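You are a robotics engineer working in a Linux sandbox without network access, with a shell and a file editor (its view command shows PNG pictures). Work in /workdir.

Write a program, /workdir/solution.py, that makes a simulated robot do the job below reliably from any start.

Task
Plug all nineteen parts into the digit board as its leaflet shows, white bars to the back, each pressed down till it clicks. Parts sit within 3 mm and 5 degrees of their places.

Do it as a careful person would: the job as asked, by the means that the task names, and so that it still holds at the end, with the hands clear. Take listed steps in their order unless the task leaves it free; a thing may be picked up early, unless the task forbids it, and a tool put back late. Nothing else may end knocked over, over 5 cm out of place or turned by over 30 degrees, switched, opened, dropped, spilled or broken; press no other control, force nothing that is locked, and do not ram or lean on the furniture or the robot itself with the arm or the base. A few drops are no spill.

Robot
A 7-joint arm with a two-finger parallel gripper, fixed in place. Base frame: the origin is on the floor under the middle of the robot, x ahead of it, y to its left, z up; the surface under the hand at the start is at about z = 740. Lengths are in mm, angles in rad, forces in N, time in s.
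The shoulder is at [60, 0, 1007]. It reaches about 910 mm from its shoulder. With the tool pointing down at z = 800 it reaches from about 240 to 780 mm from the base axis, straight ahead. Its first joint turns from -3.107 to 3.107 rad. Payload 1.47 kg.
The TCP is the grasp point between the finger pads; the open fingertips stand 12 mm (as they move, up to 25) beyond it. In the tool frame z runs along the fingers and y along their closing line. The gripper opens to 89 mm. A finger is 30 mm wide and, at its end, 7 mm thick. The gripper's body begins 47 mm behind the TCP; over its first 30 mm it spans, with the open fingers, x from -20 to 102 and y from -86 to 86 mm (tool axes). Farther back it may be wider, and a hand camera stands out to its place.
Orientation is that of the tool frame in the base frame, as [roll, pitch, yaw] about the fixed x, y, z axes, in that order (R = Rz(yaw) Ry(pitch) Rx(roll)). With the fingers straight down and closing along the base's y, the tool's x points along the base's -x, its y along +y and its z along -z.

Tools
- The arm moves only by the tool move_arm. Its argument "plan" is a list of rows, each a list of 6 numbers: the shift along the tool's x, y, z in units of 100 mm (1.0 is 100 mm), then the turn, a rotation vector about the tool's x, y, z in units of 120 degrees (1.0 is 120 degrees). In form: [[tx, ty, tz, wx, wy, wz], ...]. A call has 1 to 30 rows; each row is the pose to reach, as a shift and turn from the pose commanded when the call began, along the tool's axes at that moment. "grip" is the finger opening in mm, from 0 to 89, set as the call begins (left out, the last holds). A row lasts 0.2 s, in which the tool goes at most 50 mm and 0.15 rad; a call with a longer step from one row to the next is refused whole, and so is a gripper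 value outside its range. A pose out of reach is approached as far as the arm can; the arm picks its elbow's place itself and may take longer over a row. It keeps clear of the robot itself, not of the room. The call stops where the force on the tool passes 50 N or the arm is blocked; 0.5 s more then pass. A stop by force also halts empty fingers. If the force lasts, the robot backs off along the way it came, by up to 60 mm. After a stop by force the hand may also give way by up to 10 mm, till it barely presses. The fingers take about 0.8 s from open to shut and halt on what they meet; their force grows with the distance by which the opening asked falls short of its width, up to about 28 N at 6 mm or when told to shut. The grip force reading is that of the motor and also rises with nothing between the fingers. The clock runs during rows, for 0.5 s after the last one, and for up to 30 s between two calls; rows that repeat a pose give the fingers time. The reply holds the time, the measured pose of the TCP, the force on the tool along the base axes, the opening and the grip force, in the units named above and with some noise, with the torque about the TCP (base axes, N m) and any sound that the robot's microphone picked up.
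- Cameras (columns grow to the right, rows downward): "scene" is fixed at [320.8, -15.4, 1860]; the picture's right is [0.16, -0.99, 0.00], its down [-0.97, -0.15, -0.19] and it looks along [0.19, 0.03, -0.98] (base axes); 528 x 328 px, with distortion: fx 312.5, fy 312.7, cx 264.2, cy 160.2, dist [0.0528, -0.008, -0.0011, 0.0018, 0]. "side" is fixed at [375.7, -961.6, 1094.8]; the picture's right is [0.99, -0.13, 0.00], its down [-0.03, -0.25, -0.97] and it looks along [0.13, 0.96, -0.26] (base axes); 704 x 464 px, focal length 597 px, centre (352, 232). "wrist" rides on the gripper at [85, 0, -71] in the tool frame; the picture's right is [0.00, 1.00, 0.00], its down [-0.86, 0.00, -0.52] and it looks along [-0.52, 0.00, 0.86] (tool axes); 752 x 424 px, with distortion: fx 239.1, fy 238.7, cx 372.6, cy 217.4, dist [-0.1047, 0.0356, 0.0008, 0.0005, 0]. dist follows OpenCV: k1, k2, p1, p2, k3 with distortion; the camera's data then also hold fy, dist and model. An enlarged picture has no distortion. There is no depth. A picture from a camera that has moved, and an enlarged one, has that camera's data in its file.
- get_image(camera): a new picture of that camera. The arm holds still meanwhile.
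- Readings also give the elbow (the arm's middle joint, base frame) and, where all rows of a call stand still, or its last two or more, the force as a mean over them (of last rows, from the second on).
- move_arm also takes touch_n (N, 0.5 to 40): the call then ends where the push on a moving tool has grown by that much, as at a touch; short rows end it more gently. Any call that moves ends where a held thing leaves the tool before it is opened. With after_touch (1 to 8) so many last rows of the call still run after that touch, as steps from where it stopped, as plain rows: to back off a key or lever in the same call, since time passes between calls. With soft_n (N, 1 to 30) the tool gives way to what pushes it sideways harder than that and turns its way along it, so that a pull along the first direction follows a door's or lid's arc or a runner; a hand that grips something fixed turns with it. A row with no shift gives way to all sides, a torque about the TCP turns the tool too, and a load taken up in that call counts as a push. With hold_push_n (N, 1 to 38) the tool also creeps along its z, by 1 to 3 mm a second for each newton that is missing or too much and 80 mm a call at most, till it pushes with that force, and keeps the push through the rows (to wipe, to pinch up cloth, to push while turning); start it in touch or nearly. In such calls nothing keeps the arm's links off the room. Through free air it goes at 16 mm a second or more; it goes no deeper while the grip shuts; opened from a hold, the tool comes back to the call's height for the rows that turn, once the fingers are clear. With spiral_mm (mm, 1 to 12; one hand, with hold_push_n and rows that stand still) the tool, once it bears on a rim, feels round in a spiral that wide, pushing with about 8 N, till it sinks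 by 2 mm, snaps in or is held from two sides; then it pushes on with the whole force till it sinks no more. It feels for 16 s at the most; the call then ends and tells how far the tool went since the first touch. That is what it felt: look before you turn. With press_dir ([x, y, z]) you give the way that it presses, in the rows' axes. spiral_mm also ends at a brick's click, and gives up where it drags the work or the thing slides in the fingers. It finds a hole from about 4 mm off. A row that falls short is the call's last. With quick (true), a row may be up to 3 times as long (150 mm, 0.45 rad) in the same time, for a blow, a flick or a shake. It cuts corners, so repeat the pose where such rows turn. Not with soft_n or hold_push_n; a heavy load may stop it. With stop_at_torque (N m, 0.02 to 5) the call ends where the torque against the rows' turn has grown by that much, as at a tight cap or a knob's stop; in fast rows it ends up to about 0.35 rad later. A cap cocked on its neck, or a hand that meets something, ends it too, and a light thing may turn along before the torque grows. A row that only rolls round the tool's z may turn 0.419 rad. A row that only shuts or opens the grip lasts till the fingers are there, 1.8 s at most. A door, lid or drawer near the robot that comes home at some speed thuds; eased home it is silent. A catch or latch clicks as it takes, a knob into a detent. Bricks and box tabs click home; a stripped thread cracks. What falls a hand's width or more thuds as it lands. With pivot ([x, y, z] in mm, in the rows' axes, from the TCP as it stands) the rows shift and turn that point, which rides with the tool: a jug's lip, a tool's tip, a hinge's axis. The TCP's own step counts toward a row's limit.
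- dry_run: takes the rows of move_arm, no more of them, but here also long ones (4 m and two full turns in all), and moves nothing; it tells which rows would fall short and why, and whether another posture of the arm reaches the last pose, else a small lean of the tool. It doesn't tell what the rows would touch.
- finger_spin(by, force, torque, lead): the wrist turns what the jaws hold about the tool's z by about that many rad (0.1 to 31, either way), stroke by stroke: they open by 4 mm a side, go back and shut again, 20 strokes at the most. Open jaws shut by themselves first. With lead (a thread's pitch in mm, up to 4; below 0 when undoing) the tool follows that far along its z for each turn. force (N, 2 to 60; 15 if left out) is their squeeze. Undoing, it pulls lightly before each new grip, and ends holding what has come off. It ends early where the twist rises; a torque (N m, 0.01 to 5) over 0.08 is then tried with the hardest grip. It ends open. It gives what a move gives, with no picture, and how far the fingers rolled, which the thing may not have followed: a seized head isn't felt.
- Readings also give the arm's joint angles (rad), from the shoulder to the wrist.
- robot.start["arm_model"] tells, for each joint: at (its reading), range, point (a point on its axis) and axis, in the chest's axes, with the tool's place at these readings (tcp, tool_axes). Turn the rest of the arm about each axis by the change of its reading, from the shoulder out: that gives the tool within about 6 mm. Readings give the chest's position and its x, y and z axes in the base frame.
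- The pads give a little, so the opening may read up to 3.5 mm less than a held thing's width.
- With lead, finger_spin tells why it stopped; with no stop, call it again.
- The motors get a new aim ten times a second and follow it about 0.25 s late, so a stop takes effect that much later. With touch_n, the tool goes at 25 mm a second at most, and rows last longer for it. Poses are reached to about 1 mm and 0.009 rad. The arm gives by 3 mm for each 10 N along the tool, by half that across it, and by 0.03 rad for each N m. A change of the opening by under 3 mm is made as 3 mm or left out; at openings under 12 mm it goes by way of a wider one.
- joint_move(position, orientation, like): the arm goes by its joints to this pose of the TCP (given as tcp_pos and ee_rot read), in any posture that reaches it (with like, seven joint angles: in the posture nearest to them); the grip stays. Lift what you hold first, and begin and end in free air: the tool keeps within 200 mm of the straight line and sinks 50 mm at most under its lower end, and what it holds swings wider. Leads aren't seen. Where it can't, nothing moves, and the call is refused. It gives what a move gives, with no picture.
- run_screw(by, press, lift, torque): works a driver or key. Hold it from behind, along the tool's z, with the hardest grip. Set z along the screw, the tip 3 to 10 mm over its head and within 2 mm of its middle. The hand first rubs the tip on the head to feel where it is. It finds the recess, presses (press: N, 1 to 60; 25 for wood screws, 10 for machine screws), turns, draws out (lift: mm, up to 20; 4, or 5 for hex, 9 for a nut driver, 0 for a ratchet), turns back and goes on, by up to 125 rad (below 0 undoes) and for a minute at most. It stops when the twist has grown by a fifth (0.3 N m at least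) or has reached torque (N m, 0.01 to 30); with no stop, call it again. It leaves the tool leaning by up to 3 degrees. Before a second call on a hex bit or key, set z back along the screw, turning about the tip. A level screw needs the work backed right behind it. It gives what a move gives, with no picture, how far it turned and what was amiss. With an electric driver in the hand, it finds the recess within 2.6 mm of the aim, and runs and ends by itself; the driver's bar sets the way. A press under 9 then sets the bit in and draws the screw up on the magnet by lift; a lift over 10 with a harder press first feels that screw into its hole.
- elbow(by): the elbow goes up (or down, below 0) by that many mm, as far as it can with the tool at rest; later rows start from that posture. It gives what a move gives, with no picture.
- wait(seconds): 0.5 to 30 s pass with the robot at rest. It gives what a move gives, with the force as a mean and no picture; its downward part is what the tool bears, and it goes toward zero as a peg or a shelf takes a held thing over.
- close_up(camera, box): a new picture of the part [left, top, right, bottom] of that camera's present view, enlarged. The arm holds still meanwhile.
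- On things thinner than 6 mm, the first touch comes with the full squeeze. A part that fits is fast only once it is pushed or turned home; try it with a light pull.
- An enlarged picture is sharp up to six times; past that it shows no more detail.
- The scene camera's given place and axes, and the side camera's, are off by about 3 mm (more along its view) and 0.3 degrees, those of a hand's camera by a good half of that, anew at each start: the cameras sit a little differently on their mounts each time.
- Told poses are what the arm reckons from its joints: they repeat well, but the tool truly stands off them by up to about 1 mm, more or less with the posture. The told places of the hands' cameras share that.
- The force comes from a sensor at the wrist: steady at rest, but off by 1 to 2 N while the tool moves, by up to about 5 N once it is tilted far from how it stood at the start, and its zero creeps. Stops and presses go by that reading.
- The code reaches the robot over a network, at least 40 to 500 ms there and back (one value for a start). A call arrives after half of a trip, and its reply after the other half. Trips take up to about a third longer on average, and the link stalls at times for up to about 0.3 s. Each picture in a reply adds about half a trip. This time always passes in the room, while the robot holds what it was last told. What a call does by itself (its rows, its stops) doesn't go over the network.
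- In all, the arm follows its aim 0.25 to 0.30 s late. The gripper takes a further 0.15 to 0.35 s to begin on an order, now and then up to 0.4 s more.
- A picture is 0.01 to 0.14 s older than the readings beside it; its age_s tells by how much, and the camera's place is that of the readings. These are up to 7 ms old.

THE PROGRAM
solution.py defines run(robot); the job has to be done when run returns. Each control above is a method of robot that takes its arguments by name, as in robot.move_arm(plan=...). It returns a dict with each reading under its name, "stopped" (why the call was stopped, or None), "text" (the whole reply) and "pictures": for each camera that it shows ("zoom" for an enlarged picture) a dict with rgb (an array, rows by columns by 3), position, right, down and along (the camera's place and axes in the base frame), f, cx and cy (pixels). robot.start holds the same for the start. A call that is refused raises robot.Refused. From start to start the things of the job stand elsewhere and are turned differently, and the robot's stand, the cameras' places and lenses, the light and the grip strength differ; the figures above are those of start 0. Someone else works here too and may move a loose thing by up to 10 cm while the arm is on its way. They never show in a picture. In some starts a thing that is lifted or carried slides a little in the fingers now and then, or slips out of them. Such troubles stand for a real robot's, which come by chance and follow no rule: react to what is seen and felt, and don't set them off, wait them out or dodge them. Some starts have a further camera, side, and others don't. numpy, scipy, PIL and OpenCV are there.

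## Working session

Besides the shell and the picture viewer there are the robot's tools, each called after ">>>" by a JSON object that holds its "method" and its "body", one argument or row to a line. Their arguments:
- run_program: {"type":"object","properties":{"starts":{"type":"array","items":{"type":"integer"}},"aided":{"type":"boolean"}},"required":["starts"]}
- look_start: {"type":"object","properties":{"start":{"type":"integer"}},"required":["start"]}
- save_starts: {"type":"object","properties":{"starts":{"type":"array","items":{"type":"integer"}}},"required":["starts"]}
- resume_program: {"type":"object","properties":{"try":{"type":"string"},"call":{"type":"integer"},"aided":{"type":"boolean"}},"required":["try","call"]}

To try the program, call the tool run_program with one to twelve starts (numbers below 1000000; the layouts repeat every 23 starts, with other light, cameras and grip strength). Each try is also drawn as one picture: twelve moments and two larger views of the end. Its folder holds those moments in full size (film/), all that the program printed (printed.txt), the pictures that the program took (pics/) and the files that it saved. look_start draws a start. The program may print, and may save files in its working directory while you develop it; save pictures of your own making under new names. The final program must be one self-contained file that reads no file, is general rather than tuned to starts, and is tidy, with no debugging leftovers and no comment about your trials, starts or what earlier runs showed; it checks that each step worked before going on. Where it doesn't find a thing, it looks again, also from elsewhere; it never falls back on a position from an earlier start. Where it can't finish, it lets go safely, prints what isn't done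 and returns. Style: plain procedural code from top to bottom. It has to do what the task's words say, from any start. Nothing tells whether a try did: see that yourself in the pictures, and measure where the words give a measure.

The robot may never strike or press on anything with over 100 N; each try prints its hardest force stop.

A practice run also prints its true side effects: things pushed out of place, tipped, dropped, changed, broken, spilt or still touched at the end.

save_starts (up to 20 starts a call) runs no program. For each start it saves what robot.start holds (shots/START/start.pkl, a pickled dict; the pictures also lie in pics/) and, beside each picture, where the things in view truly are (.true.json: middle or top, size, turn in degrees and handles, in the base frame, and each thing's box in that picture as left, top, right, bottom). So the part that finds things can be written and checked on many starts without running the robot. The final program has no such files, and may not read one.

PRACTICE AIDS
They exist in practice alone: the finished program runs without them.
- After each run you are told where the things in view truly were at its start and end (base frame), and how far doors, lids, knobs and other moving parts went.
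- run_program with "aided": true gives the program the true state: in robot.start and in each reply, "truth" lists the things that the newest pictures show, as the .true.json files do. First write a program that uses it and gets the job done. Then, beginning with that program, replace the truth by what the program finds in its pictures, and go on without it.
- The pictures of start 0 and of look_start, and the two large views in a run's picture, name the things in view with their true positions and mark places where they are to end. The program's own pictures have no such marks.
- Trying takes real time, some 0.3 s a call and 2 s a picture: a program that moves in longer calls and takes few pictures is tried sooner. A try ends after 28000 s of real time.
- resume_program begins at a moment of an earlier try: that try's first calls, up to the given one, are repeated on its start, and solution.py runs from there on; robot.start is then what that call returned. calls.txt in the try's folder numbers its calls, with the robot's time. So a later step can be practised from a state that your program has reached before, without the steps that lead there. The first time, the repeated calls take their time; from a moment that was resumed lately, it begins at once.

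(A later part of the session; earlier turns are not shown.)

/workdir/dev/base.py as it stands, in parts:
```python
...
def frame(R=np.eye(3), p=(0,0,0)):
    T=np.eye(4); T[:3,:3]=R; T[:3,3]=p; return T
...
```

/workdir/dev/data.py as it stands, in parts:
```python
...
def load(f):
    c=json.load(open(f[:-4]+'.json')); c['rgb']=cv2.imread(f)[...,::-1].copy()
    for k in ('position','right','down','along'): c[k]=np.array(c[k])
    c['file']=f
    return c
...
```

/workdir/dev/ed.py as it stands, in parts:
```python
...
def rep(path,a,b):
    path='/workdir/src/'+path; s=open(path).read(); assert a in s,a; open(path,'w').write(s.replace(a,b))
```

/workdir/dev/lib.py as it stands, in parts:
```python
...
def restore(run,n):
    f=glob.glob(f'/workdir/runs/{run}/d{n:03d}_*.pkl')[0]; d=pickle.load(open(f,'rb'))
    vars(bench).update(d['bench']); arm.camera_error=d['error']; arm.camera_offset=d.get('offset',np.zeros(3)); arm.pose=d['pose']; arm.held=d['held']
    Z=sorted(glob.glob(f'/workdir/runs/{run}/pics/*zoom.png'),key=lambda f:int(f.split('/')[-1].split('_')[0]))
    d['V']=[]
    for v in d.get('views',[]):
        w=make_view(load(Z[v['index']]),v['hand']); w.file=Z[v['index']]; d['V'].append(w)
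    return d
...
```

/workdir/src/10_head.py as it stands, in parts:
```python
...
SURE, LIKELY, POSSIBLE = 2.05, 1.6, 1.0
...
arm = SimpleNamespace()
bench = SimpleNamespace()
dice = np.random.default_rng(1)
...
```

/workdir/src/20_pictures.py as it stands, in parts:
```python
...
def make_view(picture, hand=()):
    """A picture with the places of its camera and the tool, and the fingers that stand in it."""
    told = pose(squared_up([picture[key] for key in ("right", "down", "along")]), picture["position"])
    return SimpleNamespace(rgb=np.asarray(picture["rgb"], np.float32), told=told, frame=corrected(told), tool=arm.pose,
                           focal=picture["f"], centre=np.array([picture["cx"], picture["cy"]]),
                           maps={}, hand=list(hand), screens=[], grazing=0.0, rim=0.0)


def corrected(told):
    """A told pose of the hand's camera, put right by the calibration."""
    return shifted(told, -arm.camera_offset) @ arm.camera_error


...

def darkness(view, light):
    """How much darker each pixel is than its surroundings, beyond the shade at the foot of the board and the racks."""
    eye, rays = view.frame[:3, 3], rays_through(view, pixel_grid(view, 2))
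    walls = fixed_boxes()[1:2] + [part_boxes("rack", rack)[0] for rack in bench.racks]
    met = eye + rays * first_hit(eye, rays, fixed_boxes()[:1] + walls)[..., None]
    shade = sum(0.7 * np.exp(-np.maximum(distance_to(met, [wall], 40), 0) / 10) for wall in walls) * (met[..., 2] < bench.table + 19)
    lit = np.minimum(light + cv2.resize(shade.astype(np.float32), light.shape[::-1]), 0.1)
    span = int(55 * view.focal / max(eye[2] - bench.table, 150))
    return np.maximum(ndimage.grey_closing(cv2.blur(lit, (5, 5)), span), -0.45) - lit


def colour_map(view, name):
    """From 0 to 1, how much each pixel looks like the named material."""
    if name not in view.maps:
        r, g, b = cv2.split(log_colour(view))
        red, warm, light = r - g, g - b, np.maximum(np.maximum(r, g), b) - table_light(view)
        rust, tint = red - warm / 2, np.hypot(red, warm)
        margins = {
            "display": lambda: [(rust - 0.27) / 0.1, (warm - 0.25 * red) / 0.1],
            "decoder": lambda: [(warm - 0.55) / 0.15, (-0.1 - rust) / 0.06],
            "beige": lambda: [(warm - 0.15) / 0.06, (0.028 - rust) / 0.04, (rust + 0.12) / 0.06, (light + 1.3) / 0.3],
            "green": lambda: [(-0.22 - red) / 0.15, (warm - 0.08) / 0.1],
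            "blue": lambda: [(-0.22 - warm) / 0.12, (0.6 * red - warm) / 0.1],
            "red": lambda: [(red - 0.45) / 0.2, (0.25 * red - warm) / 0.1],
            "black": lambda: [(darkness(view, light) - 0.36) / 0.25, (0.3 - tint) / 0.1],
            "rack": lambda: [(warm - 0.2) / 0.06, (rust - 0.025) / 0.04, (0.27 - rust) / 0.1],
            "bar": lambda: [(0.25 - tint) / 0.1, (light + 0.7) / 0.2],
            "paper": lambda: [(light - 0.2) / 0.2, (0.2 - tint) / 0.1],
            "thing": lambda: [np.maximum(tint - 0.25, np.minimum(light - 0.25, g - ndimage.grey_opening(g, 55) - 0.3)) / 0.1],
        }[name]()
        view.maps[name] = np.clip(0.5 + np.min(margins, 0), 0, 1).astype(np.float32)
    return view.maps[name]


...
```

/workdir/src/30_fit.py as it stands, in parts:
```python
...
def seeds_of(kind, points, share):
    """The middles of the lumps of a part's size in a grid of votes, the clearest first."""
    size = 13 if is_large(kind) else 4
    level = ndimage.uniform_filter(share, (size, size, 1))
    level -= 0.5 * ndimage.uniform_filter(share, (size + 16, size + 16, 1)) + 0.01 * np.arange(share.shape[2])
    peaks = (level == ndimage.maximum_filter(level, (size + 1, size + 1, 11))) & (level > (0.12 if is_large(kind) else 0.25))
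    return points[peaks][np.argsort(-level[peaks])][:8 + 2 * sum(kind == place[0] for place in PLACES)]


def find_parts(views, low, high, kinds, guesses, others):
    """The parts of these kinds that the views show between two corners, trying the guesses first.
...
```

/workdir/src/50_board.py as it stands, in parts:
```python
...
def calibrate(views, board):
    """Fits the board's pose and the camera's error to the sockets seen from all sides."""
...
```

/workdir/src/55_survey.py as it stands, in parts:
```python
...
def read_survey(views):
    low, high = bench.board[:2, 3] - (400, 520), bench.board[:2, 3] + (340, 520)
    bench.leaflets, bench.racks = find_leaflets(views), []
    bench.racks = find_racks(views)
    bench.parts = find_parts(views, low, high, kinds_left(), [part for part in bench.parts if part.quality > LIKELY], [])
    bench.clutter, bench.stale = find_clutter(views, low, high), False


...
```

View /tmp/o.png

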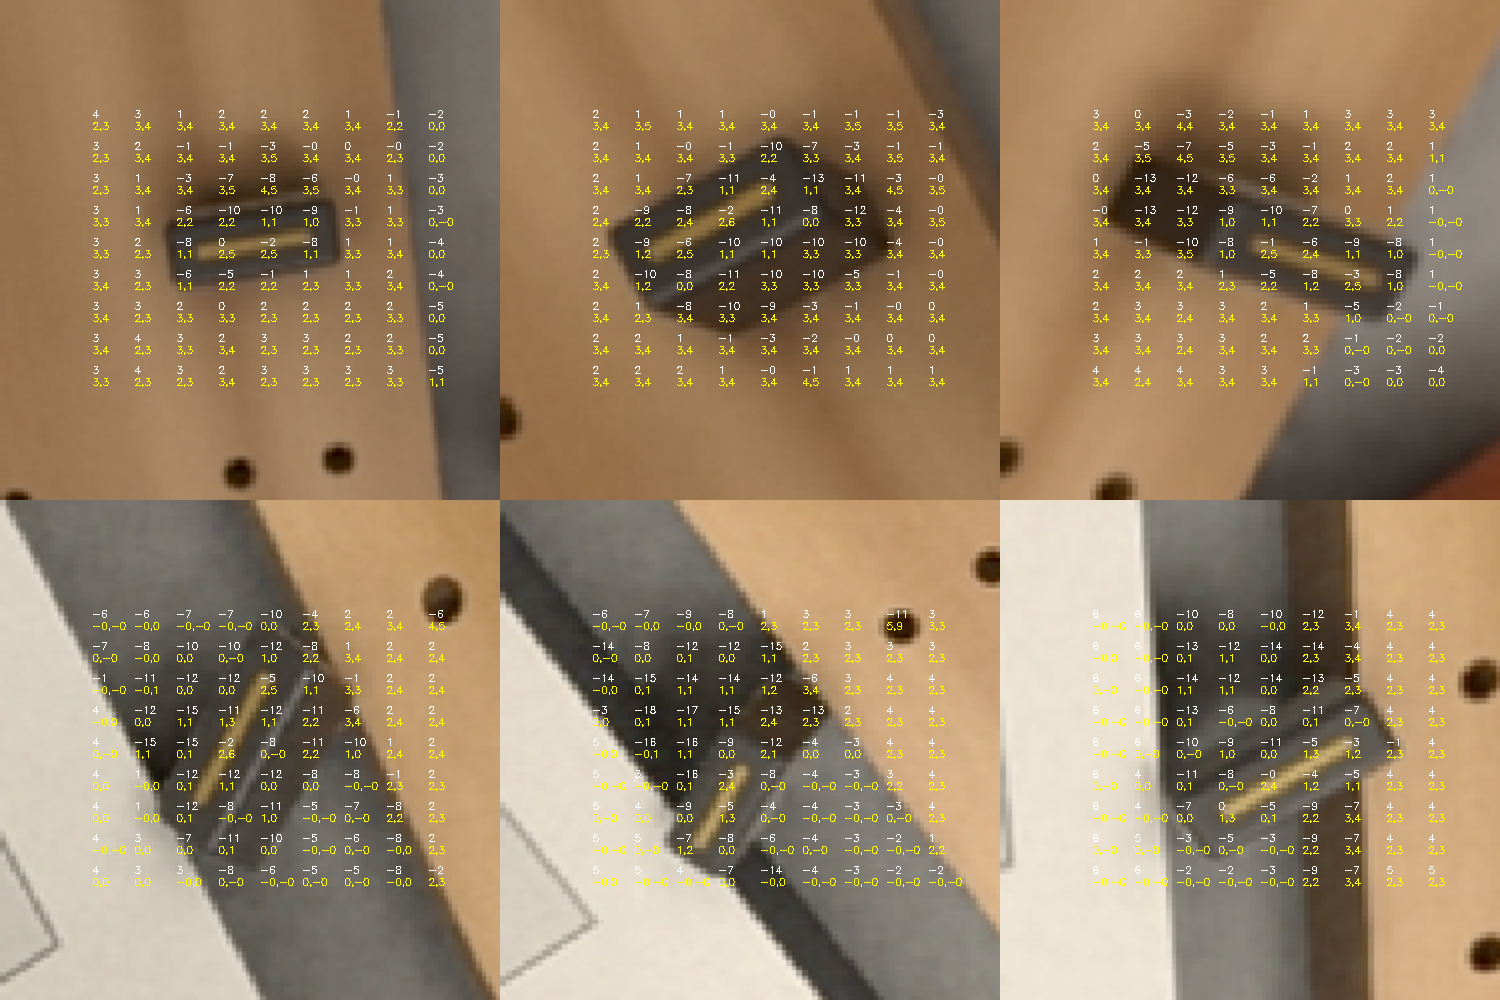

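```bash
cd /workdir/dev; export OMP_NUM_THREADS=1; cp -r ../src src_022; cat > b5.py <<'EOF'
# black link over all surveys; other parts cached
from lib import *
from multiprocessing import Pool
RUNS=sorted(glob.glob('/workdir/runs/019_*')+glob.glob('/workdir/runs/02[012]_*'),key=lambda r:int(r.split('start')[1])%23)
def prep(run):
    f=f'/tmp/sv_{run}.pkl'; d=restore(run,1); V=d['V']
    if os.path.exists(f):
        s=pickle.load(open(f,'rb')); vars(bench).update(s['bench']); arm.camera_error=s['error']
        for v in V: v.frame=corrected(v.told)
        return V
    first=d['views'][0]['index']; Z=sorted(glob.glob(f'/workdir/runs/{run}/pics/*zoom.png'),key=lambda f:int(f.split('/')[-1].split('_')[0]))
    calibrate([make_view(load(z)) for z in Z[first-6:first]]+V,bench.board); read_survey(V)
    pickle.dump(dict(bench=dict(vars(bench)),error=arm.camera_error),open(f,'wb')); return V
def job(r):
    run=r.split('/')[-1]; V=prep(run); t=time.time()
    others=[p for p in bench.parts if p.kind!='black']
    low,high=bench.board[:2,3]-(400,520),bench.board[:2,3]+(340,520)
    found=find_parts(V,low,high,['black'],[],others)
    n=sum(p.quality>LIKELY for p in others)
    return f"{run} {int(run.split('start')[1])%23} n{n}/{len(others)} min{min(p.quality for p in others):.2f} {time.time()-t:.0f}s "+' '.join(f'{p.quality:.2f}'+(f'{p.middle.round()}{p.frame[2,:3]}' if p.quality>1.45 else '') for p in found)
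if __name__=='__main__':
    R=[r for r in RUNS if len(sys.argv)<2 or str(int(r.split('start')[1])%23) in sys.argv[1:]]
    with Pool(2) as p:
        for l in p.imap(job,R): print(l,flush=True)
EOF
python3 - <<'EOF'
from ed import *
rep('30_fit.py',"""    level -= 0.5 * ndimage.uniform_filter(share, (size + 16, size + 16, 1)) + 0.01 * np.arange(share.shape[2])
""","""    level -= 0.5 * ndimage.uniform_filter(share, (size + 16, size + 16, 1)) + 0.01 * np.arange(share.shape[2])
    level += dice.uniform(0, 1e-4, level.shape)
""")
rep('20_pictures.py','''def darkness(view, light):''','''def pixels_for(view, size):
    """About how many pixels so many mm on the table take up."""
    return int(size * view.focal / max(view.frame[2, 3] - bench.table, 150)) | 1


def near_brass(view, size):
    return cv2.dilate(colour_map(view, "brass"), cv2.getStructuringElement(cv2.MORPH_ELLIPSE, (pixels_for(view, size),) * 2))


def darkness(view, light):''')
rep('20_pictures.py','''    span = int(55 * view.focal / max(eye[2] - bench.table, 150))
    return np.maximum(ndimage.grey_closing(cv2.blur(lit, (5, 5)), span), -0.45) - lit
''','''    around = np.maximum(ndimage.grey_closing(cv2.blur(lit, (5, 5)), pixels_for(view, 55)), -0.45)
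    return around - lit + 0.4 * near_brass(view, 13) + near_brass(view, 3)
''')
rep('20_pictures.py','''            "black": lambda: [(darkness(view, light) - 0.36) / 0.25, (0.3 - tint) / 0.1],
''','''            "black": lambda: [(darkness(view, light) - 0.36) / 0.25, (np.clip(-light - 0.45, 0.3, 0.55) + near_brass(view, 3) - tint) / 0.1],
            "brass": lambda: [(g - ndimage.grey_opening(g, pixels_for(view, 6)) - 0.35) / 0.15, (warm - 0.28) / 0.1, (0.1 - rust) / 0.1],
''')
EOF
time python3 b5.py
```

```text
019_start0 0 n18/18 min1.80 10s 2.03[ 544. -363.  746.][ 1. -0.  0.] 1.42 1.41
020_start24 1 n18/18 min1.84 10s 1.94[ 351. -169.  745.][-1.   -0.03 -0.03] 1.31 1.27 1.17
020_start25 2 n18/18 min1.98 10s 2.04[ 404. -234.  746.][-1. -0.  0.] 1.24 1.07
020_start26 3 n18/18 min2.05 8s 1.98[ 409. -292.  746.][-1. -0.  0.] 1.15
020_start27 4 n18/18 min1.66 10s 1.61[616. -77. 770.][ 0. -0. -1.] 1.48[553. 392. 760.][-0.95  0.1   0.29] 1.31 1.15 1.10
019_start5 5 n18/18 min1.90 8s 2.08[ 615. -490.  744.][ 1.   -0.01  0.02] 1.43 1.38 1.23 1.02
019_start6 6 n18/18 min1.89 7s 2.03[ 442. -172.  746.][-1.    0.01  0.09] 1.48[ 778. -275.  745.][ 1. -0.  0.] 1.43 1.12 1.10
019_start7 7 n18/18 min2.01 8s 1.35 1.31 1.18
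020_start31 8 n18/18 min1.83 9s 2.04[346.  50. 746.][-1. -0. -0.] 1.29 1.24 1.07 1.04
020_start32 9 n18/18 min2.03 8s 2.05[ 769. -250.  746.][ 1. -0.  0.] 1.24 1.20 1.19 1.16 1.09
021_start33 10 n18/18 min1.90 7s 2.12[ 358. -176.  746.][1.   0.03 0.03] 1.39 1.30 1.26 1.21 1.13 1.03
021_start34 11 n18/18 min2.07 6s 2.01[ 387. -221.  747.][ 1. -0. -0.] 1.25
021_start35 12 n18/18 min2.03 6s 2.05[ 436. -141.  746.][1. 0. 0.] 1.27 1.04
021_start36 13 n18/18 min1.76 10s 1.87[ 333. -145.  745.][-1. -0.  0.] 1.48[ 645. -170.  757.][-1.    0.07  0.07] 1.41 1.40 1.18 1.14 1.01
021_start37 14 n18/18 min2.04 7s 2.01[ 807. -357.  747.][ 0.99  0.09 -0.04] 1.38 1.20 1.16
021_start38 15 n18/18 min1.99 8s 2.07[ 452. -181.  748.][0.95 0.31 0.01] 1.38 1.24 1.13
022_start39 16 n18/18 min2.09 9s 2.11[ 367. -210.  746.][-1.    0.03  0.08] 1.27 1.25 1.21 1.21 1.20
022_start40 17 n18/18 min2.04 7s 2.12[429. -45. 746.][ 1.    0.01 -0.  ] 1.43 1.31 1.22
022_start41 18 n18/18 min1.83 8s 1.91[739. -43. 747.][0.99 0.1  0.01] 1.33 1.29 1.28 1.23 1.02
022_start42 19 n18/18 min1.96 8s 1.89[ 360. -224.  747.][-1.    0.07 -0.07] 1.30 1.10 1.08
022_start43 20 n18/18 min1.94 5s 1.92[ 353. -189.  745.][-0.99 -0.01  0.12] 1.38 1.21
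022_start44 21 n18/18 min1.94 7s 1.97[ 435. -293.  746.][ 0.99 -0.11  0.01] 1.41 1.39 1.28 1.08
019_start22 22 n18/18 min1.96 8s 2.08[406. -65. 746.][-1.    0.01  0.01] 1.30 1.23 1.21 1.12 1.07 1.05
real	6m31.805s
user	12m40.744s
sys	0m2.516s
```

```bash
cd /workdir; ls; ls dev src runs 2>/dev/null | head -150; wc -l src/*.py; cat dev/build.sh; cat dev/extra.py
```

```text
dev
pics
runs
shots
solution.py
src
start0
dev:
a1.py
a2.py
a3.py
a4.py
a5.py
a6.py
a7.py
a8.py
b1.py
b2.py
b3.py
b5.py
base.py
build.sh
c1.py
c2.py
c3.py
c4.py
c5.py
data.py
debug.py
e1.py
e2.py
e3.py
e4.py
e5.py
ed.py
extra.py
g1.py
g2.py
h1.py
h2.py
h3.py
h4.py
h5.py
h6.py
h7.py
h8.py
k1.py
k2.py
lib.py
log.py
mont.py
p1.py
p2.py
p3.py
p4.py
p5.py
r1.py
src_018
src_022
truth.py
v1.py
v2.py
v3.py
v4.py
x1.py
x2.py

runs:
002_start1
004_start0
005_start0
006_start0
007_start0
008_start0
008_start11
008_start14
008_start22
008_start4
008_start7
009_start0
009_start13
009_start15
009_start19
009_start7
009_start8
010_start0
011_start0
012_start0
013_start0
014_start0
015_start0
016_start0
017_start17
017_start2
017_start3
017_start9
018_start0
018_start1
018_start10
018_start13
018_start15
018_start16
018_start22
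018_start4
018_start5
018_start6
018_start7
018_start8
019_start0
019_start22
019_start5
019_start6
019_start7
020_start24
020_start25
020_start26
020_start27
020_start31
020_start32
021_start33
021_start34
021_start35
021_start36
021_start37
021_start38
022_start39
022_start40
022_start41
022_start42
022_start43
022_start44

src:
10_head.py
20_pictures.py
30_fit.py
40_arm.py
50_board.py
55_survey.py
60_plan.py
70_work.py
  244 src/10_head.py
  146 src/20_pictures.py
  274 src/30_fit.py
  264 src/40_arm.py
   94 src/50_board.py
  129 src/55_survey.py
  230 src/60_plan.py
  284 src/70_work.py
 1665 total
#!/bin/sh
cd /workdir
if [ "$1" = clean ]; then cat src/*.py > solution.py; else cat src/*.py dev/debug.py $1 > solution.py; fi
python3 -m py_compile solution.py && rm -rf __pycache__
_BUDGET['pics']=50
def _hard(robot):
    vars(bench).update(table=TABLE_GUESS, leaflets=[], racks=[], plugged=[], parts=[], clutter=[], stale=True)
    learn_arm(robot); find_board(); survey()
    from collections import Counter
    print('COUNT',dict(Counter(p.kind for p in bench.parts if p.quality>LIKELY)))
    for p in bench.parts:
        if p.quality<LIKELY: continue
        c=min([g.cost for g in possible_grasps(p,4.5,loose_boxes(p))],default=99)
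        if c>6: c=min([c]+[g.cost for g in possible_grasps(p,2.5,loose_boxes(p))])
        if c>4: print('  g',p.kind,p.middle.round(),p.frame[2,:3],round(p.quality,2),round(c,1))
    for _ in range(2):
        cand=next_part('black')
        if cand is None: break
        part=inspect(cand)
        if part and part.quality>1.8: break
        forget(part)
_run=_hard
```

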